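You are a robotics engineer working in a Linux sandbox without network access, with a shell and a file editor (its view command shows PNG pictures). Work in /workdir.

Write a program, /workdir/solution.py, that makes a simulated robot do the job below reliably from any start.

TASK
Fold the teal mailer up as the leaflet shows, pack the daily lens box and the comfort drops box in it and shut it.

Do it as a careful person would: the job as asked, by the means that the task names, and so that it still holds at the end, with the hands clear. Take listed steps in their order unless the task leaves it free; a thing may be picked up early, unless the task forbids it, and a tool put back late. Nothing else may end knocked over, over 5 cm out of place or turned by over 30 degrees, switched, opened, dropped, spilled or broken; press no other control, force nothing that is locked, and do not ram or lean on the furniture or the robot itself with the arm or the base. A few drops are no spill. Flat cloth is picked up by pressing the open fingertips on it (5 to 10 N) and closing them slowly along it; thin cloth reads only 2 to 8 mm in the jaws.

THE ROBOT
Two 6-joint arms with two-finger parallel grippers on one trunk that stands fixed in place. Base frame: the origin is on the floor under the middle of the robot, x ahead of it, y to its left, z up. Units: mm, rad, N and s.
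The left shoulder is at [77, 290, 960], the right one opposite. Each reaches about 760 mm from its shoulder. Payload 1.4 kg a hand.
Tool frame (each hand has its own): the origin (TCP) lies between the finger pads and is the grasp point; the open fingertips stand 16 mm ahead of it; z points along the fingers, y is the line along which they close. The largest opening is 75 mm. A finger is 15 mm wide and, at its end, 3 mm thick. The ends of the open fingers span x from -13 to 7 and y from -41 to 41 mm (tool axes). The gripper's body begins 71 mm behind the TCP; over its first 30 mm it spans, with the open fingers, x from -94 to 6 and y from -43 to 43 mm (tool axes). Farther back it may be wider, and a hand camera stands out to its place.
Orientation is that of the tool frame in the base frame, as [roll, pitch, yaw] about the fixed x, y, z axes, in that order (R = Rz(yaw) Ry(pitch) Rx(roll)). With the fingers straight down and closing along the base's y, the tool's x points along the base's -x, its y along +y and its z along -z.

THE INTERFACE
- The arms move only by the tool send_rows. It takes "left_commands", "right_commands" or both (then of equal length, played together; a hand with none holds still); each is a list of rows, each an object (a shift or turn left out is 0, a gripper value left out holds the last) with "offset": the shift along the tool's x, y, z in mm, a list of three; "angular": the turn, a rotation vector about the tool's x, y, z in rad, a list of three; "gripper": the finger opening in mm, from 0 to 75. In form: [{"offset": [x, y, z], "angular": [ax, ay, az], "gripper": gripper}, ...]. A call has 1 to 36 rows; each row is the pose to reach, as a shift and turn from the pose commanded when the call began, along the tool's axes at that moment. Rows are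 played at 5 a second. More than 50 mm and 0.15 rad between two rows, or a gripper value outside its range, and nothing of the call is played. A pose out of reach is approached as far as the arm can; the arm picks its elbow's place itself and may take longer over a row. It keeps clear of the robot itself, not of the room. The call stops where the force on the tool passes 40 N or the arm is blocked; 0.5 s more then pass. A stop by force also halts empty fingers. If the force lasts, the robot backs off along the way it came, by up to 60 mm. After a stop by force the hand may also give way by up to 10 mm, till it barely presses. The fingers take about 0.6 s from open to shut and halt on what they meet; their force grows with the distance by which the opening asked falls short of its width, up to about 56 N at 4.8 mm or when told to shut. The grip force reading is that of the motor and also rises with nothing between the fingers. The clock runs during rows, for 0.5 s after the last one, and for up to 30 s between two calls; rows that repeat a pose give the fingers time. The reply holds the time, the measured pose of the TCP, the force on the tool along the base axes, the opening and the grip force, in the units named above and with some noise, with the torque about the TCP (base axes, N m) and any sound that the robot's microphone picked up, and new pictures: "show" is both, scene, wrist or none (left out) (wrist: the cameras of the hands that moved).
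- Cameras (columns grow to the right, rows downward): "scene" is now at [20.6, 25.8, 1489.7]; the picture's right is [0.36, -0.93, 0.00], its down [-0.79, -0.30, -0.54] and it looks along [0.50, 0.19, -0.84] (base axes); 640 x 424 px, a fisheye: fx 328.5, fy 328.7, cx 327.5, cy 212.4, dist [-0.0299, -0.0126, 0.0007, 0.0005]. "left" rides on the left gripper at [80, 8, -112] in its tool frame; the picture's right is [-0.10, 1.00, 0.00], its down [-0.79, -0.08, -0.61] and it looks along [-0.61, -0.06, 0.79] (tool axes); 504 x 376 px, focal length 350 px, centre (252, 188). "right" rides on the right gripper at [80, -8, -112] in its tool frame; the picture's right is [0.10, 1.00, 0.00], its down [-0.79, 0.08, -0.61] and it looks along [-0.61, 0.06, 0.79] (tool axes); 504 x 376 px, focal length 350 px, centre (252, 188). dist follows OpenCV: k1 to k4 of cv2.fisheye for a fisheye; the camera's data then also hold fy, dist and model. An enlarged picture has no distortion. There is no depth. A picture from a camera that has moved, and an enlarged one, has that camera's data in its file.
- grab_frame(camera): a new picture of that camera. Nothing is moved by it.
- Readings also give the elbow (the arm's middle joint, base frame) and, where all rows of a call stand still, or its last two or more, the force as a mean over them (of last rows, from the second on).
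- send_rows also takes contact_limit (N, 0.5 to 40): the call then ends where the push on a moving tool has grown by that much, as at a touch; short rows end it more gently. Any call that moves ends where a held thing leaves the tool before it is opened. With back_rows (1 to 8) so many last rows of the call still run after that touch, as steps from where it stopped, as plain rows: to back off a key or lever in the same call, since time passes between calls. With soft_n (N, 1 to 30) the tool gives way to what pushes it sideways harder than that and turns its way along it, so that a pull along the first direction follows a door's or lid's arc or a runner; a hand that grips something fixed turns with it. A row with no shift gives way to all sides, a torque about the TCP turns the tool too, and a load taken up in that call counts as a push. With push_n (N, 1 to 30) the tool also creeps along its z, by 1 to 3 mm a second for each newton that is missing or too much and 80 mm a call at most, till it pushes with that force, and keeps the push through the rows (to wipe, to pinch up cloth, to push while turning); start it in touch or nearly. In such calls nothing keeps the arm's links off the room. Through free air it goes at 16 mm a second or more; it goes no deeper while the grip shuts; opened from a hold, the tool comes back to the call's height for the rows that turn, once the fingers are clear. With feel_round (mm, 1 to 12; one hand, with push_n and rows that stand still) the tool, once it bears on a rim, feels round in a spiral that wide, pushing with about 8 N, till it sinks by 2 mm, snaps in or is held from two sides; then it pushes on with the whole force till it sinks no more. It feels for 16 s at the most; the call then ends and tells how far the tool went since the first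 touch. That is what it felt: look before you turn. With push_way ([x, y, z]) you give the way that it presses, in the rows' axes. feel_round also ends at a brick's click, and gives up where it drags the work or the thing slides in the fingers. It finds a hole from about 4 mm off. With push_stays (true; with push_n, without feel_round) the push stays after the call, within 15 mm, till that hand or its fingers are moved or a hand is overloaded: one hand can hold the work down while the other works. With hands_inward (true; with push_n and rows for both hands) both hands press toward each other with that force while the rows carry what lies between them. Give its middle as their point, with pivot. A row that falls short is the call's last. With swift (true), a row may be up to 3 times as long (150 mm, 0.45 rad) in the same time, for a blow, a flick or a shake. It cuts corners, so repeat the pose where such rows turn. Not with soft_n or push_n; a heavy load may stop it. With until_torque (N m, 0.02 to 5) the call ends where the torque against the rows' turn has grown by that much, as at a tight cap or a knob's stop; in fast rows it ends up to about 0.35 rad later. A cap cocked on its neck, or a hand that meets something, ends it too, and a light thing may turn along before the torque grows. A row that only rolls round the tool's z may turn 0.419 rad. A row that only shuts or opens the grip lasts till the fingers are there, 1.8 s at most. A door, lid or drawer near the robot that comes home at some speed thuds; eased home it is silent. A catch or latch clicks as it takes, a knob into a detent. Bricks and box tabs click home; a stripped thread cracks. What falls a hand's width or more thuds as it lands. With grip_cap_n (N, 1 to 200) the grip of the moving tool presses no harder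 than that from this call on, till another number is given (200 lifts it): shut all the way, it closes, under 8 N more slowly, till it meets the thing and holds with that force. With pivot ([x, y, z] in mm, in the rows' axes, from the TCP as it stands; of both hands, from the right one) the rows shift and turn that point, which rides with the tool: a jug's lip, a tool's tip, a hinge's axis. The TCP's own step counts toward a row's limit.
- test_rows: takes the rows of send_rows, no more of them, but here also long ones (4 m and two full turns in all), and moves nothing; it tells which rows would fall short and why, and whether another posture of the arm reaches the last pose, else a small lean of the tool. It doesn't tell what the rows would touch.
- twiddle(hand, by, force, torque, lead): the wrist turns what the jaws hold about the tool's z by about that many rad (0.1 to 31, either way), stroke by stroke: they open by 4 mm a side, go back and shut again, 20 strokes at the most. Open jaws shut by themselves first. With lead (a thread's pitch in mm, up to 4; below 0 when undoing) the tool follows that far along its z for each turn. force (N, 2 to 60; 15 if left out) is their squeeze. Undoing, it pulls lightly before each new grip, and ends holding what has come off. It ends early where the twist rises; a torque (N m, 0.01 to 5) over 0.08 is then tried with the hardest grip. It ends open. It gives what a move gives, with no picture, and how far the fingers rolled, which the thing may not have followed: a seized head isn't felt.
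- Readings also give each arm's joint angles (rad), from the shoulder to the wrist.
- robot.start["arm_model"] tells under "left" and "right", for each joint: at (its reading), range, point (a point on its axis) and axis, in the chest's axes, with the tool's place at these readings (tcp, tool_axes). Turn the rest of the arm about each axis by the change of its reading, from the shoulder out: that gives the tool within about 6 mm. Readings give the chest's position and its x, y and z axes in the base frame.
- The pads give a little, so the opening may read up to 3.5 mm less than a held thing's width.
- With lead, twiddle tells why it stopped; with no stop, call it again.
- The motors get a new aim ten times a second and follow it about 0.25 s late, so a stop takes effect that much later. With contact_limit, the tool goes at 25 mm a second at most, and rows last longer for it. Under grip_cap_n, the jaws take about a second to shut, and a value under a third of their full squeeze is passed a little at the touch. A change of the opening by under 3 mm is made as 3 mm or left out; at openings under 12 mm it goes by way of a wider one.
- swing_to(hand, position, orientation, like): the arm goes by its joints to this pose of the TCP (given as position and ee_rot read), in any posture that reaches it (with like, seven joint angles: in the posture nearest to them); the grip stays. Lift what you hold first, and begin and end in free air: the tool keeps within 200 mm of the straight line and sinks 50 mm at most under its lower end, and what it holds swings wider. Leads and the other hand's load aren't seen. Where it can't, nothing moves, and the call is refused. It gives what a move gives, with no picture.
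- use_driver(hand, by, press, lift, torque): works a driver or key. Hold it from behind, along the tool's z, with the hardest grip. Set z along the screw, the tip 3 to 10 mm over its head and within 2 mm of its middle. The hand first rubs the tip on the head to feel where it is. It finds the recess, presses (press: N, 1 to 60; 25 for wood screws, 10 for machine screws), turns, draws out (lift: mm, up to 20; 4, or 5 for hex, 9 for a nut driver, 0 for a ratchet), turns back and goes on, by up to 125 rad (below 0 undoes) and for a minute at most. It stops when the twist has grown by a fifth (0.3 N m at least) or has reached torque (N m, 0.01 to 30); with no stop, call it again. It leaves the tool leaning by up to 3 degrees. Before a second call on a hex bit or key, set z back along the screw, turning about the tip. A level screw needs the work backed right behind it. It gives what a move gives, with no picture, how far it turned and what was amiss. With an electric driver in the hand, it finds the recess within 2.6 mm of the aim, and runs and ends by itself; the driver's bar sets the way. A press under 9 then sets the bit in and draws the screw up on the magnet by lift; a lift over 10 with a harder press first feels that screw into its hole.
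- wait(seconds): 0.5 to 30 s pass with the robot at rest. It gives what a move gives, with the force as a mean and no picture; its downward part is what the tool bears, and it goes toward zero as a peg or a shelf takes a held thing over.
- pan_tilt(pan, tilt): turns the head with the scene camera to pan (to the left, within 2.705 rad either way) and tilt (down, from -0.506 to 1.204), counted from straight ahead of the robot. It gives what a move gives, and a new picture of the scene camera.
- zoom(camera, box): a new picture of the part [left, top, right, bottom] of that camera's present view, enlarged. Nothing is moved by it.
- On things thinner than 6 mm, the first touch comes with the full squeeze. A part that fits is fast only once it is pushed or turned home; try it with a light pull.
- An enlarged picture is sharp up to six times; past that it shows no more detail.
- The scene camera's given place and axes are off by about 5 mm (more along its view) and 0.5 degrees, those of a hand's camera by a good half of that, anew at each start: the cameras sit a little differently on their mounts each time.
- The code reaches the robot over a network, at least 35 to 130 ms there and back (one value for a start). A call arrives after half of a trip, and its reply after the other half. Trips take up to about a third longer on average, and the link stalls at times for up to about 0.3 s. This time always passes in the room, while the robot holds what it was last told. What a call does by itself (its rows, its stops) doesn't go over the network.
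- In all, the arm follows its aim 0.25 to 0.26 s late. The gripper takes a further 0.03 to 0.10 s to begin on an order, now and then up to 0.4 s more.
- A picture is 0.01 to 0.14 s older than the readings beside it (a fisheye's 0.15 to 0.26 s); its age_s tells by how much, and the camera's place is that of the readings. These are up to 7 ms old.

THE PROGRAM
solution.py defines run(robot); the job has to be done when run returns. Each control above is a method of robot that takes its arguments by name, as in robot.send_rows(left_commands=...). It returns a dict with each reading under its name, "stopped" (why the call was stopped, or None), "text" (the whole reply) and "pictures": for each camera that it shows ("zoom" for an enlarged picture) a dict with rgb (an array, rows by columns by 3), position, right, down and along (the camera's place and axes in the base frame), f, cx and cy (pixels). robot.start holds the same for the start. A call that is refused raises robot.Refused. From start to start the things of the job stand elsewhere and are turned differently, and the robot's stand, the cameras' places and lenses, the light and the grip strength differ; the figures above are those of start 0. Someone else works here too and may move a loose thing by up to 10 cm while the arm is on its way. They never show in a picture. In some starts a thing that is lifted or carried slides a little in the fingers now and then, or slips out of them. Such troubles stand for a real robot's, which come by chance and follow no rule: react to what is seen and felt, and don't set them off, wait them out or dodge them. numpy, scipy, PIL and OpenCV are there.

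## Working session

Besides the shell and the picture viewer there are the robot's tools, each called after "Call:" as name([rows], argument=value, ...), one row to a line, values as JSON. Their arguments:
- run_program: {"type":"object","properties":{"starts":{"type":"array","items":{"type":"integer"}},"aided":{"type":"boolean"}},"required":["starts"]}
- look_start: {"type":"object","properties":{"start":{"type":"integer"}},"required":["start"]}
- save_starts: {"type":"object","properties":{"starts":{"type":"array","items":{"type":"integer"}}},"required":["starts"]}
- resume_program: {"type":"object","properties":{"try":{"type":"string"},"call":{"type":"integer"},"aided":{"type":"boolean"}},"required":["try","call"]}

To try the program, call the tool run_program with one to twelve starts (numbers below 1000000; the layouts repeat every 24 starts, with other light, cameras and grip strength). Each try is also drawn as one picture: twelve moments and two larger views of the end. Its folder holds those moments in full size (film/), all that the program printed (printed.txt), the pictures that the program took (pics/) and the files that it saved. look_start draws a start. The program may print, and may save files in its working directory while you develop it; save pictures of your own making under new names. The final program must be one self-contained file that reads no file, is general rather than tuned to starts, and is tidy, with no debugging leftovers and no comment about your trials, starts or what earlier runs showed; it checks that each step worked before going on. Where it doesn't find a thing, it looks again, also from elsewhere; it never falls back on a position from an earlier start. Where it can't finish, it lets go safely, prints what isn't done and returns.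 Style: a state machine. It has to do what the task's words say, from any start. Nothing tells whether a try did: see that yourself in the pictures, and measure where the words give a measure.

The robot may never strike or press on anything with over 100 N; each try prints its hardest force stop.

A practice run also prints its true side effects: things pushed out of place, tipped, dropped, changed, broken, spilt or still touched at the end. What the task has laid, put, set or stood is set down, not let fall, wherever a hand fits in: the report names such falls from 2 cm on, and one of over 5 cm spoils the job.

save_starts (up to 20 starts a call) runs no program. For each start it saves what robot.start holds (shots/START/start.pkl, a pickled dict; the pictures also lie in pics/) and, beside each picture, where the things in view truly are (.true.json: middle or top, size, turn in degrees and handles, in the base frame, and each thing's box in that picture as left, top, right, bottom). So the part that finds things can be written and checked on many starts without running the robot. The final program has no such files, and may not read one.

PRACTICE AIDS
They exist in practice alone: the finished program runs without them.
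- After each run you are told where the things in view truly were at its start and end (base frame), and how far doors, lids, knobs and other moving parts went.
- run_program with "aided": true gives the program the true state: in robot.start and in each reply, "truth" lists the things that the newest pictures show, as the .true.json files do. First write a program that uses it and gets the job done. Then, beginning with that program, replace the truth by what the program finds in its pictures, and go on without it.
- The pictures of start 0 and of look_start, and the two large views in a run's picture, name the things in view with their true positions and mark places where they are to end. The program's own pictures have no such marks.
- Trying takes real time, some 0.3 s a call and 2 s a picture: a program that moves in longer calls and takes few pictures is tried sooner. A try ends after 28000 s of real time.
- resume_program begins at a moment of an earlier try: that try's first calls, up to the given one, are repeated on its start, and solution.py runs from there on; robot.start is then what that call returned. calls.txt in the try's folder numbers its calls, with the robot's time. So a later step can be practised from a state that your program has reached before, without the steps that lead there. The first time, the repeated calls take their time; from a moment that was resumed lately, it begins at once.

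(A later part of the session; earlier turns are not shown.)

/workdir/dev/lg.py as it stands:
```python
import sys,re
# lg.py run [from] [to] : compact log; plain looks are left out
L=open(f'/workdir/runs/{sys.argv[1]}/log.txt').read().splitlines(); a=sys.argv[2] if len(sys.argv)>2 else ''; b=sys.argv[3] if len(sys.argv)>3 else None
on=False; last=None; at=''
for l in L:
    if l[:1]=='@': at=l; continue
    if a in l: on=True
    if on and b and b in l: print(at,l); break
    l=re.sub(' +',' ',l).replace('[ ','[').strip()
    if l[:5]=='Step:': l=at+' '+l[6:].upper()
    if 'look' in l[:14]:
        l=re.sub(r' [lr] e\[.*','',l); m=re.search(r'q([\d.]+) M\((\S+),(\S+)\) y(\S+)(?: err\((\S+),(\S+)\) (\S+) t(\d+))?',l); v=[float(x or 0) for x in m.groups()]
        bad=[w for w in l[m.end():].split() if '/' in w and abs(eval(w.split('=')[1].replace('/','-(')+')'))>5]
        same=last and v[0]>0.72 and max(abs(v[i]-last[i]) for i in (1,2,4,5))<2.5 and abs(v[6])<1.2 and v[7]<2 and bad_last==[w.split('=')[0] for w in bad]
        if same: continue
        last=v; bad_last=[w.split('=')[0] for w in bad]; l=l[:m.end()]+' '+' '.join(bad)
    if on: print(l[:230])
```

Call:
run_program(starts=[2,4,5,6,7,8,9,10], aided=true)

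```text
start 2: the program ran to its end; ended at 1251 s after 1455 calls; force stops 0; side effects: none; picture: runs/064_start2/film.png
truly, at the start (base frame, mm): teal mailer middle [457.0, 23.0, 741.0], turned -94.0 degrees; daily lens box middle [405.0, 359.0, 750.0], turned 152.0 degrees; teal mailer inside top [461.0, 22.0, 743.0], turned -94.0 degrees; comfort drops box middle [406.0, -357.0, 749.0], turned 90.0 degrees; teal mailer left front ear middle [380.0, 137.0, 741.0], turned to -0.0 degrees (shut 90.0, open 0.0); teal mailer front wall middle [372.0, 28.0, 741.0], turned to 0.0 degrees (shut 90.0, open 0.0); teal mailer left outer wall middle [465.0, 142.0, 741.0], turned to -0.0 degrees (shut 90.0, open 0.0); teal mailer left wall top middle [467.0, 177.0, 741.0], turned to 0.0 degrees (shut 90.0, open 0.0); teal mailer left inner wall middle [470.0, 211.0, 741.0], turned to 0.0 degrees (shut 90.0, open 0.0); teal mailer right front ear middle [366.0, -80.0, 741.0], turned to -0.0 degrees (shut 90.0, open 0.0); teal mailer left back ear middle [548.0, 125.0, 741.0], turned to 0.0 degrees (shut 90.0, open 0.0); teal mailer back wall middle [542.0, 17.0, 741.0], turned to -0.0 degrees (shut 90.0, open 0.0); teal mailer right outer wall middle [449.0, -97.0, 741.0], turned to -0.0 degrees (shut 90.0, open 0.0); teal mailer right wall top middle [446.0, -132.0, 741.0], turned to 0.0 degrees (shut 90.0, open 0.0); teal mailer right inner wall middle [444.0, -166.0, 741.0], turned to 0.0 degrees (shut 90.0, open 0.0); teal mailer left lid wing middle [633.0, 111.0, 741.0], turned to 0.0 degrees (shut 90.0, open 0.0)
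truly, at the end (base frame, mm): teal mailer middle [374.0, 22.0, 741.0], turned -86.0 degrees; daily lens box middle [380.0, 28.0, 753.0], turned 92.0 degrees; teal mailer inside top [378.0, 23.0, 743.0], turned -86.0 degrees; orange t-shirt middle [602.0, 487.0, 768.0], its own corners (two of the hem, then the upper outer ends) [[539.0, 505.0, 742.0], [568.0, 418.0, 742.0], [598.0, 391.0, 741.0], [558.0, 569.0, 741.0]], the middle of its top edge [702.0, 466.0, 742.0], 20% lying open; teal mailer left wall top middle [369.0, 107.0, 805.0], turned to 82.2 degrees (shut 90.0, open 0.0); teal mailer left front ear middle [339.0, 105.0, 772.0], turned to 89.5 degrees (shut 90.0, open 0.0); teal mailer left outer wall middle [369.0, 111.0, 773.0], turned to 89.6 degrees (shut 90.0, open 0.0); teal mailer left inner wall middle [369.0, 104.0, 774.0], turned to 97.1 degrees (shut 90.0, open 0.0); teal mailer left lid wing middle [371.0, 100.0, 779.0], turned to 89.1 degrees (shut 90.0, open 0.0); teal mailer right wall top middle [380.0, -63.0, 805.0], turned to 80.6 degrees (shut 90.0, open 0.0); teal mailer right front ear middle [349.0, -64.0, 772.0], turned to 89.5 degrees (shut 90.0, open 0.0)
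truly, parts that move: teal mailer left front ear turns from 90 (shut) to 0 (open) degrees: -0 at the start, -28.4 to 159.6 on the way, 89.5 at the end; teal mailer front wall turns from 90 (shut) to 0 (open) degrees: 0 at the start, -3.6 to 147.4 on the way, 89.4 at the end; teal mailer left outer wall turns from 90 (shut) to 0 (open) degrees: -0 at the start, -0 to 90.4 on the way, 89.6 at the end; teal mailer left wall top turns from 90 (shut) to 0 (open) degrees: 0 at the start, -0.3 to 99.1 on the way, 82.2 at the end; teal mailer left inner wall turns from 90 (shut) to 0 (open) degrees: 0 at the start, 0 to 111.3 on the way, 97.1 at the end; teal mailer right front ear turns from 90 (shut) to 0 (open) degrees: -0 at the start, -28.4 to 154.4 on the way, 89.5 at the end; teal mailer left back ear turns from 90 (shut) to 0 (open) degrees: 0 at the start, -6.2 to 149.3 on the way, 89.5 at the end; teal mailer back wall turns from 90 (shut) to 0 (open) degrees: -0 at the start, -0.6 to 103.9 on the way, 91 at the end
Trouble: the comfort drops box is not where it was
Done: the mailer is folded, packed and shut.

start 4: the program ran to its end; ended at 1246 s after 1485 calls; force stops 0; side effects: none; picture: runs/064_start4/film.png
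truly, at the start (base frame, mm): teal mailer middle [429.0, -5.0, 741.0], turned -88.0 degrees; daily lens box middle [433.0, 316.0, 750.0], turned 20.0 degrees; teal mailer inside top [433.0, -5.0, 743.0], turned -88.0 degrees; comfort drops box middle [380.0, -301.0, 749.0], turned 22.0 degrees; teal mailer left front ear middle [342.0, 101.0, 741.0], turned to -0.0 degrees (shut 90.0, open 0.0); teal mailer left wall top middle [425.0, 149.0, 741.0], turned to 0.0 degrees (shut 90.0, open 0.0); teal mailer left outer wall middle [426.0, 114.0, 741.0], turned to -0.0 degrees (shut 90.0, open 0.0); teal mailer left inner wall middle [424.0, 184.0, 741.0], turned to 0.0 degrees (shut 90.0, open 0.0); teal mailer front wall middle [344.0, -8.0, 741.0], turned to 0.0 degrees (shut 90.0, open 0.0); teal mailer right front ear middle [348.0, -117.0, 741.0], turned to -0.0 degrees (shut 90.0, open 0.0); teal mailer right outer wall middle [432.0, -125.0, 741.0], turned to -0.0 degrees (shut 90.0, open 0.0); teal mailer right wall top middle [433.0, -160.0, 741.0], turned to 0.0 degrees (shut 90.0, open 0.0); teal mailer right inner wall middle [434.0, -195.0, 741.0], turned to 0.0 degrees (shut 90.0, open 0.0); teal mailer left back ear middle [510.0, 106.0, 741.0], turned to 0.0 degrees (shut 90.0, open 0.0); teal mailer back wall middle [515.0, -3.0, 741.0], turned to -0.0 degrees (shut 90.0, open 0.0); teal mailer right back ear middle [516.0, -112.0, 741.0], turned to 0.0 degrees (shut 90.0, open 0.0)
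truly, at the end (base frame, mm): teal mailer middle [387.0, -12.0, 741.0], turned -90.0 degrees; daily lens box middle [393.0, -10.0, 753.0], turned -89.0 degrees; teal mailer inside top [391.0, -12.0, 743.0], turned -90.0 degrees; orange t-shirt middle [602.0, 437.0, 768.0], its own corners (two of the hem, then the upper outer ends) [[539.0, 455.0, 742.0], [567.0, 368.0, 742.0], [598.0, 341.0, 741.0], [558.0, 519.0, 741.0]], the middle of its top edge [701.0, 416.0, 742.0], 20% lying open; teal mailer right wall top middle [388.0, -98.0, 805.0], turned to 80.4 degrees (shut 90.0, open 0.0); teal mailer right front ear middle [357.0, -98.0, 772.0], turned to 89.5 degrees (shut 90.0, open 0.0); teal mailer right outer wall middle [388.0, -101.0, 773.0], turned to 89.6 degrees (shut 90.0, open 0.0); teal mailer right inner wall middle [388.0, -94.0, 775.0], turned to 98.8 degrees (shut 90.0, open 0.0); teal mailer right lid wing middle [389.0, -90.0, 779.0], turned to 89.1 degrees (shut 90.0, open 0.0); teal mailer left wall top middle [387.0, 73.0, 805.0], turned to 81.0 degrees (shut 90.0, open 0.0); teal mailer left front ear middle [356.0, 73.0, 772.0], turned to 89.5 degrees (shut 90.0, open 0.0); teal mailer left outer wall middle [387.0, 76.0, 773.0], turned to 89.6 degrees (shut 90.0, open 0.0); teal mailer left inner wall middle [387.0, 69.0, 775.0], turned to 98.3 degrees (shut 90.0, open 0.0); teal mailer left lid wing middle [388.0, 65.0, 779.0], turned to 89.1 degrees (shut 90.0, open 0.0)
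truly, parts that move: teal mailer left front ear turns from 90 (shut) to 0 (open) degrees: -0 at the start, -16.3 to 155.5 on the way, 89.5 at the end; teal mailer left wall top turns from 90 (shut) to 0 (open) degrees: 0 at the start, 0 to 98.7 on the way, 81 at the end; teal mailer left outer wall turns from 90 (shut) to 0 (open) degrees: -0 at the start, -0 to 90.4 on the way, 89.6 at the end; teal mailer left inner wall turns from 90 (shut) to 0 (open) degrees: 0 at the start, 0 to 105.8 on the way, 98.3 at the end; teal mailer front wall turns from 90 (shut) to 0 (open) degrees: 0 at the start, -3.3 to 142.3 on the way, 89.4 at the end; teal mailer right front ear turns from 90 (shut) to 0 (open) degrees: -0 at the start, -16.3 to 154.8 on the way, 89.5 at the end; teal mailer right outer wall turns from 90 (shut) to 0 (open) degrees: -0 at the start, -0 to 90.4 on the way, 89.6 at the end; teal mailer right wall top turns from 90 (shut) to 0 (open) degrees: 0 at the start, -0.3 to 99.6 on the way, 80.4 at the end
Trouble: the daily lens box is not where it was
Done: the mailer is folded, packed and shut.

start 5: the program ran to its end; ended at 808 s after 869 calls; force stops 1, the hardest at 43 N; side effects: mailer was pushed out of place; order mailer left inner is still touched; picture: runs/064_start5/film.png
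truly, at the start (base frame, mm): teal mailer middle [431.0, 53.0, 741.0], turned -85.0 degrees; daily lens box middle [380.0, 353.0, 750.0], turned 109.0 degrees; teal mailer inside top [435.0, 53.0, 743.0], turned -85.0 degrees; comfort drops box middle [424.0, -321.0, 749.0], turned -175.0 degrees; teal mailer right front ear middle [358.0, -63.0, 741.0], turned to -0.0 degrees (shut 90.0, open 0.0); teal mailer left front ear middle [338.0, 154.0, 741.0], turned to -0.0 degrees (shut 90.0, open 0.0); teal mailer right wall top middle [445.0, -101.0, 741.0], turned to 0.0 degrees (shut 90.0, open 0.0); teal mailer right outer wall middle [442.0, -66.0, 741.0], turned to -0.0 degrees (shut 90.0, open 0.0); teal mailer right inner wall middle [449.0, -135.0, 741.0], turned to 0.0 degrees (shut 90.0, open 0.0); teal mailer front wall middle [347.0, 45.0, 741.0], turned to 0.0 degrees (shut 90.0, open 0.0); teal mailer left outer wall middle [421.0, 173.0, 741.0], turned to -0.0 degrees (shut 90.0, open 0.0); teal mailer left wall top middle [417.0, 207.0, 741.0], turned to 0.0 degrees (shut 90.0, open 0.0); teal mailer left inner wall middle [414.0, 241.0, 741.0], turned to 0.0 degrees (shut 90.0, open 0.0); teal mailer right back ear middle [525.0, -48.0, 741.0], turned to 0.0 degrees (shut 90.0, open 0.0); teal mailer left back ear middle [505.0, 169.0, 741.0], turned to 0.0 degrees (shut 90.0, open 0.0); teal mailer back wall middle [517.0, 61.0, 741.0], turned to -0.0 degrees (shut 90.0, open 0.0)
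truly, at the end (base frame, mm): teal mailer middle [384.0, 55.0, 741.0], turned -86.0 degrees; daily lens box middle [342.0, 434.0, 750.0], turned -180.0 degrees; teal mailer inside top [388.0, 55.0, 743.0], turned -86.0 degrees; comfort drops box middle [368.0, -319.0, 749.0], turned 178.0 degrees; teal mailer left inner wall middle [377.0, 151.0, 806.0], turned to 72.1 degrees (shut 90.0, open 0.0); teal mailer right front ear middle [358.0, -33.0, 773.0], turned to 90.0 degrees (shut 90.0, open 0.0); teal mailer left outer wall middle [376.0, 162.0, 766.0], turned to 51.7 degrees (shut 90.0, open 0.0); teal mailer right back ear middle [440.0, -29.0, 780.0], turned to 83.0 degrees (shut 90.0, open 0.0); teal mailer left back ear middle [427.0, 145.0, 780.0], turned to 84.7 degrees (shut 90.0, open 0.0); teal mailer right outer wall middle [393.0, -65.0, 742.0], turned to 0.4 degrees (shut 90.0, open 0.0); teal mailer front wall middle [328.0, 50.0, 773.0], turned to 85.9 degrees (shut 90.0, open 0.0); teal mailer right wall top middle [396.0, -100.0, 742.0], turned to 0.1 degrees (shut 90.0, open 0.0); teal mailer right lid wing middle [500.0, -36.0, 843.0], turned to 16.6 degrees (shut 90.0, open 0.0); teal mailer right inner wall middle [399.0, -134.0, 742.0], turned to -0.1 degrees (shut 90.0, open 0.0); teal mailer back wall middle [454.0, 60.0, 769.0], turned to 58.6 degrees (shut 90.0, open 0.0); teal mailer left lid wing middle [489.0, 163.0, 841.0], turned to 4.7 degrees (shut 90.0, open 0.0)
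truly, parts that move: teal mailer right front ear turns from 90 (shut) to 0 (open) degrees: -0 at the start, -27.9 to 154.2 on the way, 90 at the end; teal mailer left front ear turns from 90 (shut) to 0 (open) degrees: -0 at the start, -27.9 to 155.5 on the way, 88.6 at the end; teal mailer right wall top turns from 90 (shut) to 0 (open) degrees: 0 at the start, 0 to 0.4 on the way, 0.1 at the end; teal mailer right outer wall turns from 90 (shut) to 0 (open) degrees: -0 at the start, -0 to 2.3 on the way, 0.4 at the end; teal mailer right inner wall turns from 90 (shut) to 0 (open) degrees: 0 at the start, -0.1 to 0.3 on the way, -0.1 at the end; teal mailer front wall turns from 90 (shut) to 0 (open) degrees: 0 at the start, -4.3 to 146.8 on the way, 85.9 at the end; teal mailer left outer wall turns from 90 (shut) to 0 (open) degrees: -0 at the start, -0 to 90.7 on the way, 51.7 at the end; teal mailer left wall top turns from 90 (shut) to 0 (open) degrees: 0 at the start, -0.3 to 70.9 on the way, 40.5 at the end
Trouble: a move was stopped: stopped in row 3 (left hand): the force on the tool passed its limit at 43 N (the readings are from after the stop); the commanded 
Trouble: the mailer cannot be made out
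Trouble: a move would fall short: left hand would fall short: row 3, 4, 5, 6, 7, 8 (row 3: the arm would meet the robot's body; short by 7.0 mm and 0.0 rad; ano
Trouble: a move would fall short: left hand would fall short: row 3, 4, 5, 6, 7, 8 (row 3: the arm would meet the robot's body; short by 10.0 mm and 0.0 rad; an
Trouble: a move would fall short: left hand would fall short: row 3, 4, 5, 6, 7, 8 (row 3: the arm would meet the robot's body; short by 12.0 mm and 0.0 rad; an
Trouble: a move would fall short: left hand would fall short: row 3, 4, 5, 6, 7, 8 (row 3: the arm would meet the robot's body; short by 12.0 mm and 0.0 rad; an
Not done: roll the left side wall in and what comes after it.

start 6: the program ran to its end; ended at 916 s after 1078 calls; force stops 0; side effects: none; picture: runs/064_start6/film.png
truly, at the start (base frame, mm): teal mailer middle [476.0, 39.0, 741.0], turned -75.0 degrees; daily lens box middle [433.0, 411.0, 750.0], turned 13.0 degrees; teal mailer inside top [480.0, 40.0, 743.0], turned -75.0 degrees; comfort drops box middle [473.0, -291.0, 749.0], turned -51.0 degrees; teal mailer left inner wall middle [427.0, 221.0, 741.0], turned to 0.0 degrees (shut 90.0, open 0.0); teal mailer left wall top middle [435.0, 188.0, 741.0], turned to 0.0 degrees (shut 90.0, open 0.0); teal mailer left outer wall middle [445.0, 155.0, 741.0], turned to -0.0 degrees (shut 90.0, open 0.0); teal mailer left front ear middle [366.0, 122.0, 741.0], turned to -0.0 degrees (shut 90.0, open 0.0); teal mailer right front ear middle [423.0, -88.0, 741.0], turned to -0.0 degrees (shut 90.0, open 0.0); teal mailer front wall middle [393.0, 17.0, 741.0], turned to 0.0 degrees (shut 90.0, open 0.0); teal mailer left back ear middle [529.0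, 166.0, 741.0], turned to 0.0 degrees (shut 90.0, open 0.0); teal mailer right outer wall middle [507.0, -77.0, 741.0], turned to -0.0 degrees (shut 90.0, open 0.0); teal mailer right wall top middle [516.0, -111.0, 741.0], turned to 0.0 degrees (shut 90.0, open 0.0); teal mailer right inner wall middle [525.0, -144.0, 741.0], turned to 0.0 degrees (shut 90.0, open 0.0); teal mailer back wall middle [558.0, 61.0, 741.0], turned to -0.0 degrees (shut 90.0, open 0.0); teal mailer left lid wing middle [613.0, 180.0, 741.0], turned to 0.0 degrees (shut 90.0, open 0.0)
truly, at the end (base frame, mm): teal mailer middle [401.0, 36.0, 741.0], turned -91.0 degrees; daily lens box middle [406.0, 39.0, 753.0], turned -92.0 degrees; teal mailer inside top [405.0, 36.0, 743.0], turned -91.0 degrees; comfort drops box middle [408.0, 36.0, 772.0], turned 88.0 degrees; teal mailer left wall top middle [403.0, 122.0, 805.0], turned to 81.1 degrees (shut 90.0, open 0.0); teal mailer left lid wing middle [473.0, 135.0, 855.0], turned to 1.2 degrees (shut 90.0, open 0.0); teal mailer left front ear middle [372.0, 122.0, 772.0], turned to 89.5 degrees (shut 90.0, open 0.0); teal mailer left outer wall middle [403.0, 125.0, 773.0], turned to 89.6 degrees (shut 90.0, open 0.0); teal mailer left inner wall middle [403.0, 118.0, 775.0], turned to 98.1 degrees (shut 90.0, open 0.0); orange t-shirt middle [652.0, 487.0, 768.0], its own corners (two of the hem, then the upper outer ends) [[589.0, 505.0, 742.0], [618.0, 418.0, 742.0], [648.0, 391.0, 741.0], [608.0, 569.0, 741.0]], the middle of its top edge [752.0, 466.0, 742.0], 20% lying open; teal mailer right lid wing middle [468.0, -65.0, 855.0], turned to 1.9 degrees (shut 90.0, open 0.0); teal mailer right wall top middle [398.0, -49.0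, 805.0], turned to 81.5 degrees (shut 90.0, open 0.0); teal mailer right front ear middle [368.0, -48.0, 772.0], turned to 89.5 degrees (shut 90.0, open 0.0)
truly, parts that move: teal mailer left inner wall turns from 90 (shut) to 0 (open) degrees: 0 at the start, 0 to 104 on the way, 98.1 at the end; teal mailer left wall top turns from 90 (shut) to 0 (open) degrees: 0 at the start, 0 to 98.6 on the way, 81.1 at the end; teal mailer left outer wall turns from 90 (shut) to 0 (open) degrees: -0 at the start, -0.2 to 90.4 on the way, 89.6 at the end; teal mailer left front ear turns from 90 (shut) to 0 (open) degrees: -0 at the start, -30.7 to 155.2 on the way, 89.5 at the end; teal mailer right front ear turns from 90 (shut) to 0 (open) degrees: -0 at the start, -30.7 to 155.7 on the way, 89.5 at the end; teal mailer front wall turns from 90 (shut) to 0 (open) degrees: 0 at the start, -3.3 to 147.7 on the way, 89.2 at the end; teal mailer left back ear turns from 90 (shut) to 0 (open) degrees: 0 at the start, -1.2 to 148.1 on the way, 89.5 at the end; teal mailer right outer wall turns from 90 (shut) to 0 (open) degrees: -0 at the start, -0 to 90.4 on the way, 89.6 at the end
Trouble: a pose is out of the left arm's reach
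Trouble: a pose is out of the left arm's reach
Trouble: a pose is out of the left arm's reach
Not done: bend the left wing in and what comes after it.

start 7: the program ran to its end; ended at 1200 s after 1457 calls; force stops 0; side effects: none; picture: runs/064_start7/film.png
truly, at the start (base frame, mm): teal mailer middle [460.0, -26.0, 741.0], turned -102.0 degrees; daily lens box middle [481.0, 321.0, 750.0], turned 100.0 degrees; teal mailer inside top [463.0, -27.0, 743.0], turned -102.0 degrees; comfort drops box middle [492.0, -336.0, 749.0], turned 144.0 degrees; teal mailer left front ear middle [401.0, 99.0, 741.0], turned to -0.0 degrees (shut 90.0, open 0.0); teal mailer front wall middle [376.0, -7.0, 741.0], turned to 0.0 degrees (shut 90.0, open 0.0); teal mailer left outer wall middle [485.0, 92.0, 741.0], turned to -0.0 degrees (shut 90.0, open 0.0); teal mailer left wall top middle [493.0, 126.0, 741.0], turned to 0.0 degrees (shut 90.0, open 0.0); teal mailer left inner wall middle [500.0, 159.0, 741.0], turned to 0.0 degrees (shut 90.0, open 0.0); teal mailer right front ear middle [354.0, -114.0, 741.0], turned to -0.0 degrees (shut 90.0, open 0.0); teal mailer left back ear middle [565.0, 62.0, 741.0], turned to 0.0 degrees (shut 90.0, open 0.0); teal mailer back wall middle [543.0, -44.0, 741.0], turned to -0.0 degrees (shut 90.0, open 0.0); teal mailer right outer wall middle [434.0, -143.0, 741.0], turned to -0.0 degrees (shut 90.0, open 0.0); teal mailer right inner wall middle [419.0, -210.0, 741.0], turned to 0.0 degrees (shut 90.0, open 0.0); teal mailer right wall top middle [426.0, -177.0, 741.0], turned to 0.0 degrees (shut 90.0, open 0.0); teal mailer left lid wing middle [647.0, 35.0, 741.0], turned to 0.0 degrees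 (shut 90.0, open 0.0)
truly, at the end (base frame, mm): teal mailer middle [400.0, -24.0, 741.0], turned -88.0 degrees; daily lens box middle [407.0, -24.0, 753.0], turned 92.0 degrees; teal mailer inside top [404.0, -24.0, 743.0], turned -88.0 degrees; teal mailer right wall top middle [403.0, -109.0, 805.0], turned to 81.7 degrees (shut 90.0, open 0.0); teal mailer right front ear middle [372.0, -110.0, 772.0], turned to 89.5 degrees (shut 90.0, open 0.0); teal mailer right outer wall middle [403.0, -113.0, 773.0], turned to 89.6 degrees (shut 90.0, open 0.0); orange t-shirt middle [652.0, 437.0, 768.0], its own corners (two of the hem, then the upper outer ends) [[589.0, 455.0, 742.0], [618.0, 368.0, 742.0], [648.0, 341.0, 741.0], [608.0, 519.0, 741.0]], the middle of its top edge [752.0, 416.0, 742.0], 20% lying open; teal mailer right inner wall middle [403.0, -106.0, 775.0], turned to 97.6 degrees (shut 90.0, open 0.0); teal mailer right lid wing middle [404.0, -101.0, 779.0], turned to 89.1 degrees (shut 90.0, open 0.0); teal mailer left wall top middle [397.0, 61.0, 805.0], turned to 80.8 degrees (shut 90.0, open 0.0); teal mailer left front ear middle [366.0, 60.0, 772.0], turned to 89.5 degrees (shut 90.0, open 0.0); teal mailer left outer wall middle [397.0, 64.0, 773.0], turned to 89.6 degrees (shut 90.0, open 0.0); teal mailer left inner wall middle [397.0, 57.0, 775.0], turned to 98.4 degrees (shut 90.0, open 0.0); teal mailer left lid wing middle [398.0, 53.0, 779.0], turned to 89.1 degrees (shut 90.0, open 0.0)
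truly, parts that move: teal mailer left front ear turns from 90 (shut) to 0 (open) degrees: -0 at the start, -27.9 to 157.6 on the way, 89.5 at the end; teal mailer front wall turns from 90 (shut) to 0 (open) degrees: 0 at the start, -3.5 to 146.9 on the way, 89.4 at the end; teal mailer left outer wall turns from 90 (shut) to 0 (open) degrees: -0 at the start, -0 to 91.2 on the way, 89.6 at the end; teal mailer left wall top turns from 90 (shut) to 0 (open) degrees: 0 at the start, -0.3 to 98.1 on the way, 80.8 at the end; teal mailer left inner wall turns from 90 (shut) to 0 (open) degrees: 0 at the start, 0 to 109 on the way, 98.4 at the end; teal mailer right front ear turns from 90 (shut) to 0 (open) degrees: -0 at the start, -27.9 to 155.5 on the way, 89.5 at the end; teal mailer left back ear turns from 90 (shut) to 0 (open) degrees: 0 at the start, -5.5 to 147.9 on the way, 89.5 at the end; teal mailer back wall turns from 90 (shut) to 0 (open) degrees: -0 at the start, -0.5 to 103.9 on the way, 91 at the end
Trouble: the comfort drops box is not where it was
Done: the mailer is folded, packed and shut.

start 8: the program ran to its end; ended at 1187 s after 1448 calls; force stops 0; side effects: none; picture: runs/064_start8/film.png
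truly, at the start (base frame, mm): teal mailer middle [415.0, -24.0, 741.0], turned -80.0 degrees; daily lens box middle [404.0, 331.0, 750.0], turned -46.0 degrees; teal mailer inside top [419.0, -24.0, 743.0], turned -80.0 degrees; comfort drops box middle [390.0, -366.0, 749.0], turned -41.0 degrees; teal mailer left front ear middle [314.0, 69.0, 741.0], turned to -0.0 degrees (shut 90.0, open 0.0); teal mailer left wall top middle [389.0, 128.0, 741.0], turned to 0.0 degrees (shut 90.0, open 0.0); teal mailer left outer wall middle [395.0, 94.0, 741.0], turned to -0.0 degrees (shut 90.0, open 0.0); teal mailer left inner wall middle [383.0, 162.0, 741.0], turned to 0.0 degrees (shut 90.0, open 0.0); teal mailer right front ear middle [350.0, -146.0, 741.0], turned to -0.0 degrees (shut 90.0, open 0.0); teal mailer front wall middle [331.0, -39.0, 741.0], turned to 0.0 degrees (shut 90.0, open 0.0); teal mailer left back ear middle [479.0, 97.0, 741.0], turned to 0.0 degrees (shut 90.0, open 0.0); teal mailer right outer wall middle [435.0, -142.0, 741.0], turned to -0.0 degrees (shut 90.0, open 0.0); teal mailer right wall top middle [441.0, -177.0, 741.0], turned to 0.0 degrees (shut 90.0, open 0.0); teal mailer right inner wall middle [447.0, -211.0, 741.0], turned to 0.0 degrees (shut 90.0, open 0.0); teal mailer back wall middle [499.0, -10.0, 741.0], turned to -0.0 degrees (shut 90.0, open 0.0); teal mailer right back ear middle [516.0, -117.0, 741.0], turned to 0.0 degrees (shut 90.0, open 0.0)
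truly, at the end (base frame, mm): teal mailer middle [380.0, -21.0, 741.0], turned -93.0 degrees; daily lens box middle [387.0, -22.0, 753.0], turned -92.0 degrees; teal mailer inside top [384.0, -21.0, 743.0], turned -93.0 degrees; orange t-shirt middle [602.0, 437.0, 768.0], its own corners (two of the hem, then the upper outer ends) [[539.0, 455.0, 742.0], [568.0, 368.0, 742.0], [598.0, 341.0, 741.0], [558.0, 519.0, 741.0]], the middle of its top edge [702.0, 416.0, 742.0], 20% lying open; teal mailer right wall top middle [375.0, -106.0, 805.0], turned to 80.8 degrees (shut 90.0, open 0.0); teal mailer right front ear middle [345.0, -104.0, 772.0], turned to 89.5 degrees (shut 90.0, open 0.0); teal mailer right outer wall middle [375.0, -109.0, 773.0], turned to 89.6 degrees (shut 90.0, open 0.0); teal mailer right inner wall middle [376.0, -102.0, 775.0], turned to 98.4 degrees (shut 90.0, open 0.0); teal mailer right lid wing middle [377.0, -98.0, 779.0], turned to 89.1 degrees (shut 90.0, open 0.0); teal mailer left wall top middle [385.0, 64.0, 805.0], turned to 81.3 degrees (shut 90.0, open 0.0); teal mailer left front ear middle [354.0, 66.0, 772.0], turned to 89.5 degrees (shut 90.0, open 0.0); teal mailer left outer wall middle [385.0, 68.0, 773.0], turned to 89.6 degrees (shut 90.0, open 0.0); teal mailer left inner wall middle [385.0, 60.0, 775.0], turned to 98.0 degrees (shut 90.0, open 0.0); teal mailer left lid wing middle [386.0, 56.0, 779.0], turned to 89.1 degrees (shut 90.0, open 0.0)
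truly, parts that move: teal mailer left front ear turns from 90 (shut) to 0 (open) degrees: -0 at the start, -27.9 to 152.4 on the way, 89.5 at the end; teal mailer left wall top turns from 90 (shut) to 0 (open) degrees: 0 at the start, 0 to 99.5 on the way, 81.3 at the end; teal mailer left outer wall turns from 90 (shut) to 0 (open) degrees: -0 at the start, -0.1 to 91 on the way, 89.6 at the end; teal mailer left inner wall turns from 90 (shut) to 0 (open) degrees: 0 at the start, 0 to 106.3 on the way, 98 at the end; teal mailer right front ear turns from 90 (shut) to 0 (open) degrees: -0 at the start, -27.9 to 156.3 on the way, 89.5 at the end; teal mailer front wall turns from 90 (shut) to 0 (open) degrees: 0 at the start, -3.4 to 146.9 on the way, 89.4 at the end; teal mailer left back ear turns from 90 (shut) to 0 (open) degrees: 0 at the start, -1.2 to 152.2 on the way, 89.5 at the end; teal mailer right outer wall turns from 90 (shut) to 0 (open) degrees: -0 at the start, -0 to 90.4 on the way, 89.6 at the end
Done: the mailer is folded, packed and shut.

start 9: the program ran to its end; ended at 1328 s after 1571 calls; force stops 0; side effects: none; picture: runs/064_start9/film.png
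truly, at the start (base frame, mm): teal mailer middle [433.0, 83.0, 741.0], turned -88.0 degrees; daily lens box middle [435.0, 349.0, 750.0], turned 10.0 degrees; teal mailer inside top [437.0, 83.0, 743.0], turned -88.0 degrees; comfort drops box middle [412.0, -283.0, 749.0], turned -123.0 degrees; teal mailer right front ear middle [353.0, -29.0, 741.0], turned to -0.0 degrees (shut 90.0, open 0.0); teal mailer right wall top middle [438.0, -72.0, 741.0], turned to 0.0 degrees (shut 90.0, open 0.0); teal mailer right inner wall middle [440.0, -106.0, 741.0], turned to 0.0 degrees (shut 90.0, open 0.0); teal mailer right outer wall middle [437.0, -37.0, 741.0], turned to -0.0 degrees (shut 90.0, open 0.0); teal mailer left front ear middle [345.0, 188.0, 741.0], turned to -0.0 degrees (shut 90.0, open 0.0); teal mailer front wall middle [348.0, 80.0, 741.0], turned to 0.0 degrees (shut 90.0, open 0.0); teal mailer left outer wall middle [428.0, 203.0, 741.0], turned to -0.0 degrees (shut 90.0, open 0.0); teal mailer left wall top middle [427.0, 237.0, 741.0], turned to 0.0 degrees (shut 90.0, open 0.0); teal mailer left inner wall middle [426.0, 272.0, 741.0], turned to 0.0 degrees (shut 90.0, open 0.0); teal mailer right back ear middle [521.0, -23.0, 741.0], turned to 0.0 degrees (shut 90.0, open 0.0); teal mailer left back ear middle [513.0, 194.0, 741.0], turned to 0.0 degrees (shut 90.0, open 0.0); teal mailer back wall middle [518.0, 86.0, 741.0], turned to -0.0 degrees (shut 90.0, open 0.0)
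truly, at the end (base frame, mm): teal mailer middle [356.0, 60.0, 741.0], turned -91.0 degrees; daily lens box middle [363.0, 63.0, 753.0], turned -90.0 degrees; teal mailer inside top [360.0, 60.0, 743.0], turned -91.0 degrees; teal mailer left wall top middle [357.0, 145.0, 805.0], turned to 80.7 degrees (shut 90.0, open 0.0); teal mailer left front ear middle [327.0, 146.0, 772.0], turned to 89.5 degrees (shut 90.0, open 0.0); teal mailer left outer wall middle [357.0, 148.0, 773.0], turned to 89.6 degrees (shut 90.0, open 0.0); teal mailer left inner wall middle [357.0, 141.0, 775.0], turned to 98.5 degrees (shut 90.0, open 0.0); teal mailer left lid wing middle [358.0, 137.0, 779.0], turned to 89.1 degrees (shut 90.0, open 0.0); orange t-shirt middle [602.0, 487.0, 768.0], its own corners (two of the hem, then the upper outer ends) [[539.0, 505.0, 742.0], [567.0, 418.0, 742.0], [598.0, 391.0, 741.0], [558.0, 569.0, 741.0]], the middle of its top edge [701.0, 466.0, 742.0], 20% lying open; mailing box middle [596.0, -371.0, 770.0], turned -45.0 degrees; teal mailer lid middle [356.0, 60.0, 802.0], turned to 91.4 degrees (shut 90.0, open 0.0); teal mailer front wall middle [301.0, 61.0, 773.0], turned to 89.4 degrees (shut 90.0, open 0.0); teal mailer tuck flap middle [304.0, 61.0, 772.0], turned to 88.1 degrees (shut 90.0, open 0.0)
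truly, parts that move: teal mailer right front ear turns from 90 (shut) to 0 (open) degrees: -0 at the start, -26.7 to 150.7 on the way, 89.5 at the end; teal mailer right wall top turns from 90 (shut) to 0 (open) degrees: 0 at the start, 0 to 99 on the way, 80.8 at the end; teal mailer right inner wall turns from 90 (shut) to 0 (open) degrees: 0 at the start, 0 to 110.9 on the way, 98.5 at the end; teal mailer right outer wall turns from 90 (shut) to 0 (open) degrees: -0 at the start, -0.2 to 90.4 on the way, 89.6 at the end; teal mailer left front ear turns from 90 (shut) to 0 (open) degrees: -0 at the start, -26.7 to 155.4 on the way, 89.5 at the end; teal mailer front wall turns from 90 (shut) to 0 (open) degrees: 0 at the start, -3.1 to 146 on the way, 89.4 at the end; teal mailer left outer wall turns from 90 (shut) to 0 (open) degrees: -0 at the start, -0 to 90.8 on the way, 89.6 at the end; teal mailer left wall top turns from 90 (shut) to 0 (open) degrees: 0 at the start, -0.3 to 99.1 on the way, 80.7 at the end
Trouble: the tuck went down outside the front wall
Done: the mailer is folded, packed and shut.

start 10: the program ran to its end; ended at 1241 s after 1423 calls; force stops 0; side effects: none; picture: runs/064_start10/film.png
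truly, at the start (base frame, mm): teal mailer middle [473.0, -134.0, 741.0], turned -86.0 degrees; daily lens box middle [481.0, 179.0, 750.0], turned -64.0 degrees; teal mailer inside top [477.0, -134.0, 743.0], turned -86.0 degrees; comfort drops box middle [479.0, -438.0, 749.0], turned -124.0 degrees; teal mailer left front ear middle [382.0, -31.0, 741.0], turned to -0.0 degrees (shut 90.0, open 0.0); teal mailer left inner wall middle [460.0, 55.0, 741.0], turned to 0.0 degrees (shut 90.0, open 0.0); teal mailer left wall top middle [463.0, 20.0, 741.0], turned to 0.0 degrees (shut 90.0, open 0.0); teal mailer left outer wall middle [465.0, -14.0, 741.0], turned to -0.0 degrees (shut 90.0, open 0.0); teal mailer front wall middle [388.0, -140.0, 741.0], turned to 0.0 degrees (shut 90.0, open 0.0); teal mailer left back ear middle [550.0, -20.0, 741.0], turned to 0.0 degrees (shut 90.0, open 0.0); teal mailer right front ear middle [397.0, -248.0, 741.0], turned to -0.0 degrees (shut 90.0, open 0.0); teal mailer back wall middle [559.0, -128.0, 741.0], turned to -0.0 degrees (shut 90.0, open 0.0); teal mailer right inner wall middle [486.0, -323.0, 741.0], turned to 0.0 degrees (shut 90.0, open 0.0); teal mailer right outer wall middle [482.0, -254.0, 741.0], turned to -0.0 degrees (shut 90.0, open 0.0); teal mailer right wall top middle [484.0, -289.0, 741.0], turned to 0.0 degrees (shut 90.0, open 0.0); teal mailer left lid wing middle [636.0, -22.0, 741.0], turned to 0.0 degrees (shut 90.0, open 0.0)
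truly, at the end (base frame, mm): teal mailer middle [394.0, -37.0, 741.0], turned -94.0 degrees; daily lens box middle [403.0, -40.0, 753.0], turned -92.0 degrees; teal mailer inside top [398.0, -37.0, 743.0], turned -94.0 degrees; teal mailer right wall top middle [388.0, -122.0, 805.0], turned to 80.6 degrees (shut 90.0, open 0.0); teal mailer right front ear middle [358.0, -120.0, 772.0], turned to 89.5 degrees (shut 90.0, open 0.0); teal mailer right outer wall middle [388.0, -125.0, 773.0], turned to 89.6 degrees (shut 90.0, open 0.0); teal mailer right inner wall middle [389.0, -118.0, 775.0], turned to 98.7 degrees (shut 90.0, open 0.0); teal mailer right lid wing middle [390.0, -114.0, 779.0], turned to 89.1 degrees (shut 90.0, open 0.0); orange t-shirt middle [652.0, 337.0, 768.0], its own corners (two of the hem, then the upper outer ends) [[589.0, 355.0, 742.0], [618.0, 268.0, 742.0], [648.0, 241.0, 741.0], [608.0, 419.0, 741.0]], the middle of its top edge [752.0, 316.0, 742.0], 20% lying open; teal mailer left wall top middle [400.0, 48.0, 805.0], turned to 80.7 degrees (shut 90.0, open 0.0)
truly, parts that move: teal mailer left front ear turns from 90 (shut) to 0 (open) degrees: -0 at the start, -25.5 to 153.8 on the way, 89.5 at the end; teal mailer left inner wall turns from 90 (shut) to 0 (open) degrees: 0 at the start, 0 to 111 on the way, 98.5 at the end; teal mailer left wall top turns from 90 (shut) to 0 (open) degrees: 0 at the start, 0 to 99 on the way, 80.7 at the end; teal mailer left outer wall turns from 90 (shut) to 0 (open) degrees: -0 at the start, -0 to 90.7 on the way, 89.6 at the end; teal mailer front wall turns from 90 (shut) to 0 (open) degrees: 0 at the start, -3.3 to 145.6 on the way, 89.4 at the end; teal mailer left back ear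 turns from 90 (shut) to 0 (open) degrees: 0 at the start, -1.1 to 148.6 on the way, 89.5 at the end; teal mailer right front ear turns from 90 (shut) to 0 (open) degrees: -0 at the start, -25.5 to 155.9 on the way, 89.5 at the end; teal mailer back wall turns from 90 (shut) to 0 (open) degrees: -0 at the start, -0.4 to 102.5 on the way, 91 at the end
Trouble: a pose is out of the right arm's reach
Done: the mailer is folded, packed and shut.
```

```bash
cd /workdir; python3 dev/lg.py 064_start5 | cut -c1-215 | awk 'NR<=75'
```

```text
@1 [0] t=1.1 SURVEY THE TABLE
[1] look q0.88 M(433,49) y5 err(2,-4) 0.2 t0 
cal 18 [[4, -10, -4, -33, -8, -70], [-3, -5, -11, -11, 6, -39]]
[5] look q0.89 M(437,51) y5 err(6,-2) -0.1 t0 
[7] find daily (388,351) y109 true (380,353,750) y109 t0
[8] find comfo (427,-322) y-176 true (424,-321,749) y-175 t0
@131 [9] t=109.2 LAY THE DAILY LENS BOX ASIDE
[12] find daily (388,354) y109 true (380,353,750) y109 t0
[14] grip [0.3 -0.1] y180 true [-2 -8 11] t0 l e[0 0 -1] F[-1 0 3] w51.1
[15] grip [0.1 -0. ] y180 true [-3 -9 11] t0 l e[2 -1 0] F[-1 -1 -3] w51.1
[16] grip [0.5 0.5] y180 true [-8 -3 10] t1 l e[-2 -1 0] F[-1 0 0] w51.1
. down l e[3 0 -1] F[0 1 2] w51.1
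[18] find daily (350,432) y180 true (342,434,750) y-180 t0
@177 [20] t=143.4 RAISE THE BACK WALL
[22] look q0.93 M(359,52) y1 err(6,-1) -0.8 t0 
[23] look q0.95 M(335,50) y-0 err(6,-2) -0.2 t0 
[26] tipped: M(322,52,773) y0 t20 front=-3 | l e[-1 0 1] F[-2 -2 2] w74.8 r e[1 0 -2] F[-2 -1 4] w0.0 P[0 0 -3]
[27] look q0.79 M(329,47) y-2 err(6,-1) -1.6 t13 
[28] rolled: M(326,48,741) y-2 t0 Lw=10 back=103 lid=6 | l e[3 2 -1] F[4 1 -1] w30.6 r e[0 0 -1] F[-1 -2 25] w0.0 P[0 0 -15]
[29] look q0.95 M(331,47) y-2 err(6,-1) 0.2 t0 Lw=0/10
@257 [32] t=219.7 BRING THE MAILER WITHIN REACH
[33] look q0.93 M(331,47) y-2 err(6,-1) 0.1 t0 
[34] look q0.94 M(377,48) y-2 err(5,-2) -0.7 t0 
[36] look q0.95 M(379,49) y-1 err(6,-1) -0.5 t0 Lw=0/10
@287 [39] t=247.1 RAISE THE FRONT WALL
[41] tipped: M(389,50,779) y-1 t43 Lw=10 back=43 | l e[0 0 -1] F[1 -1 12] w0.0 P[0 0 -6]
. pinched l e[0 0 -1] F[1 0 10] w0.0 P[0 0 -6] r e[2 1 2] F[0 -1 1] w2.1
[42] bent: M(379,49,741) y-1 t0 Lw=10 back=40 front=90 | l e[0 1 1] F[0 -1 -2] w0.0 r e[4 1 0] F[-2 -1 5] w2.1 P[0 0 -6]
@329 [46] t=294.4 FOLD THE FRONT WALL UP
[47] look q0.91 M(378,47) y-2 err(5,-2) 0.1 t0 
[48] hooked: M(373,49,741) y-2 t0 back=41 front=47 | l e[-1 0 0] F[-2 1 1] w74.8 r e[1 0 -1] F[-1 -2 26] w0.0 P[0 0 -21]
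[49] over: M(373,49,741) y-2 t0 Lfe=-28 Rfe=-28 back=41 front=147 | l e[-4 1 -2] F[-8 0 10] w30.4 P[3 0 -8] r e[-1 -1 -5] F[2 0 28] w0.0 P[-3 0 -25]
[50] look q0.98 M(378,47) y-2 err(5,-2) 0.0 t0 Lw=0/10
@392 [53] t=359.5 FOLD THE BACK WALL UP
[55] over: M(373,49,742) y-2 t0 Lbe=-2 Lfe=-13 Lw=10 Rfe=-13 front=87 lid=14 | l e[-4 0 1] F[2 2 27] w75.0 P[0 0 -16] r e[3 0 3] F[0 -2 4] w0.0
@426 [59] t=408.5 FOLD THE LEFT EARS IN
. pinched r e[-1 1 0] F[0 0 0] w2.1
[61] look q0.89 M(378,47) y-2 err(6,-2) -0.1 t0 
[62] over: M(372,49,742) y-2 t0 Lbe=145 Lfe=-13 Lw=10 Rfe=-13 back=66 front=86 | l e[2 0 1] F[0 0 1] w0.0 P[1 -2 -1] r e[-3 -1 -2] F[0 -1 25] w2.1 P[0 0 -20]
[63] over: M(372,49,742) y-2 t0 Lbe=85 Lfe=152 Rfe=-13 back=66 front=86 | l e[0 0 -1] F[2 1 -1] w0.0 P[-1 0 0] r e[-3 -1 -2] F[0 -1 24] w2.1 P[0 0 -20]
[64] look q0.96 M(379,49) y-2 err(5,-1) -0.1 t0 Lw=0/10
@513 [67] t=498.9 FOLD THE RIGHT EARS IN
. pinched l e[0 -1 1] F[1 0 -1] w2.3
[70] over: M(376,50,742) y-1 t0 Lbe=85 Lfe=89 Rbe=142 Rfe=-13 back=62 front=86 | l e[1 2 0] F[0 0 23] w2.3 P[0 0 -20] r e[2 0 1] F[0 0 0] w0.0 P[4 3 -4]
[71] over: M(376,50,742) y-2 t0 Lbe=85 Lfe=89 Rbe=66 Rfe=153 back=52 front=86 | l e[1 2 0] F[0 -1 23] w2.3 P[0 0 -20] r e[-3 -1 -2] F[2 0 -1] w0.0 P[-1 1 -1]
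[72] look q0.97 M(385,47) y-2 err(5,-1) -0.2 t0 Lw=0/10
@600 [75] t=588.0 FOLD THE RIGHT EARS IN
. pinched l e[1 -1 0] F[-1 0 1] w2.3
[77] look q0.97 M(389,46) y-2 err(6,-2) -0.2 t0 Lw=0/10
[78] over: M(384,48,742) y-2 t0 Lbe=85 Lfe=89 Rbe=129 Rfe=113 back=35 front=86 | l e[2 2 -1] F[-1 0 23] w2.3 P[0 0 -20] r e[2 -1 1] F[1 2 -2] w0.0 P[3 2 -2]
[81] find comfo (372,-320) y178 true (368,-319,749) y178 t0
@659 [82] t=645.7 FOLD THE RIGHT EARS IN
. pinched l e[0 0 -1] F[-1 1 1] w2.3
[85] over: M(384,61,741) y3 t0 Lbe=85 Lfe=88 Rbe=120 Rfe=90 Rw=78 back=92 front=88 | l e[-5 10 -3] F[-2 2 28] w2.3 P[0 0 -20] r e[10 -10 3] F[3 -14 7] w0.0 P[-1 6 -3]
[86] look q0.91 M(390,57) y1 err(6,-1) -0.0 t0 Lw=0/10
@716 [89] t=702.2 ROLL THE LEFT SIDE WALL IN
[90] look q0.96 M(390,57) y1 err(6,-1) -0.1 t0 Rw=0/44
. pinched r e[2 2 2] F[-2 0 0] w2.3
[91] under: M(385,56,805) y1 t19 Lbe=85 Lfe=88 Rbe=83 Rfe=90 back=53 front=53 | l e[-2 0 0] F[2 3 -2] w0.0 r e[2 1 1] F[2 1 -2] w2.3
[92] look q0.75 M(394,55) y0 err(6,-2) -0.7 t0 Lo=0/12 Lt=0/7 Li=0/6
[93] 90: M(388,57,742) y1 t0 Lbe=86 Lfe=89 Li=5 Lo=86 Lt=5 Lw=10 Rbe=83 Rfe=90 back=52 front=86 | l e[0 0 -1] F[0 1 -1] w0.0 P[1 -1 -1] r e[1 0 -2] F[-2 -2 29] w2.3 P[0 0 -20]
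[94] 180: M(388,57,741) y1 t0 Lbe=94 Lfe=94 Li=56 Lo=91 Lt=44 Lw=10 Rbe=83 Rfe=90 back=53 front=86 | l e[0 4 -1] F[-2 3 9] w46.2 P[-1 0 -3] r e[2 0 -2] F[-1 -2 29] w2.3 P[0 0 -20]
[95] look q0.89 M(394,55) y0 err(5,-1) -0.7 t0 Lfe=89/96 Lbe=86/94 Lo=106/91 Lt=66/44 Li=28/57 Lw=0/10
. pinched l e[0 3 -1] F[-1 2 5] w46.5 P[-1 0 -3] r e[2 1 1] F[1 2 0] w2.1
[96] held: M(386,55,741) y0 t0 Lbe=90 Lfe=90 Li=52 Lo=90 Lt=50 Rbe=90 Rfe=90 Rw=9 back=92 | l e[-1 1 -2] F[1 1 4] w46.5 P[-1 0 -3] r e[-2 -2 -2] F[-8 -2 26] w2.1 P[0 0 -16]
[97] look q0.78 M(392,53) y-0 err(6,-2) -0.4 t0 Lo=106/90 Lt=67/50 Li=29/52 Rbe=84/90 Rw=0/9
[98] 215: M(386,55,741) y0 t0 Lbe=90 Lfe=90 Li=73 Lo=90 Lt=58 Lw=5 Rbe=90 Rfe=90 Rw=9 back=91 | l e[-2 0 -3] F[-1 0 0] w43.7 P[1 1 -2] r e[-2 -2 -2] F[-7 -2 26] w2.1 P[0 0 -16]
[99] 250: M(387,55,741) y0 t0 Lbe=90 Lfe=90 Li=97 Lo=90 Lt=58 Lw=5 Rbe=90 Rfe=90 Rw=9 back=91 | l e[-3 -2 -2] F[-1 -2 3] w29.9 r e[-2 -2 -2] F[-7 -2 27] w2.1 P[0 0 -16]
[100] shut: M(387,55,741) y0 t0 Lbe=90 Lfe=90 Li=118 Lo=90 Lt=61 Lw=5 Rbe=90 Rfe=90 Rw=9 back=91 | l e[1 0 -2] F[-2 2 5] w8.3 r e[-2 -2 -3] F[-4 -2 28] w2.1 P[0 0 -16]
STOP stopped in row 3 (left hand): the force on the tool passed its limit a
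from [('roll_side_wall', 1639), ('seat_tabs', 1616), ('move', 489), ('go', 486)]
Trouble: a move was stopped: stopped in row 3 (left hand): the force on the tool passed its limit at 43 N (the readings are from after the stop); the commanded pose is now the measured one
at l e[0 0 0] F[-9 3 23] w9.2 r e[0 0 0] F[-5 -1 15] w2.1
[101] trouble: M(385,55,741) y1 t0 Lbe=90 Lfe=90 Li=109 Lo=90 Lt=71 Lw=5 Rbe=91 Rfe=90 Rw=9 back=91 | l e[0 0 0] F[-9 3 23] w9.2 r e[0 0 0] F[-5 -1 15] w2.1
[102] look q0.39 M(416,40) y4 err(32,-15) 0.1 t0 front=65/86 Lbe=64/85 Lo=81/52 Rw=0/17
```

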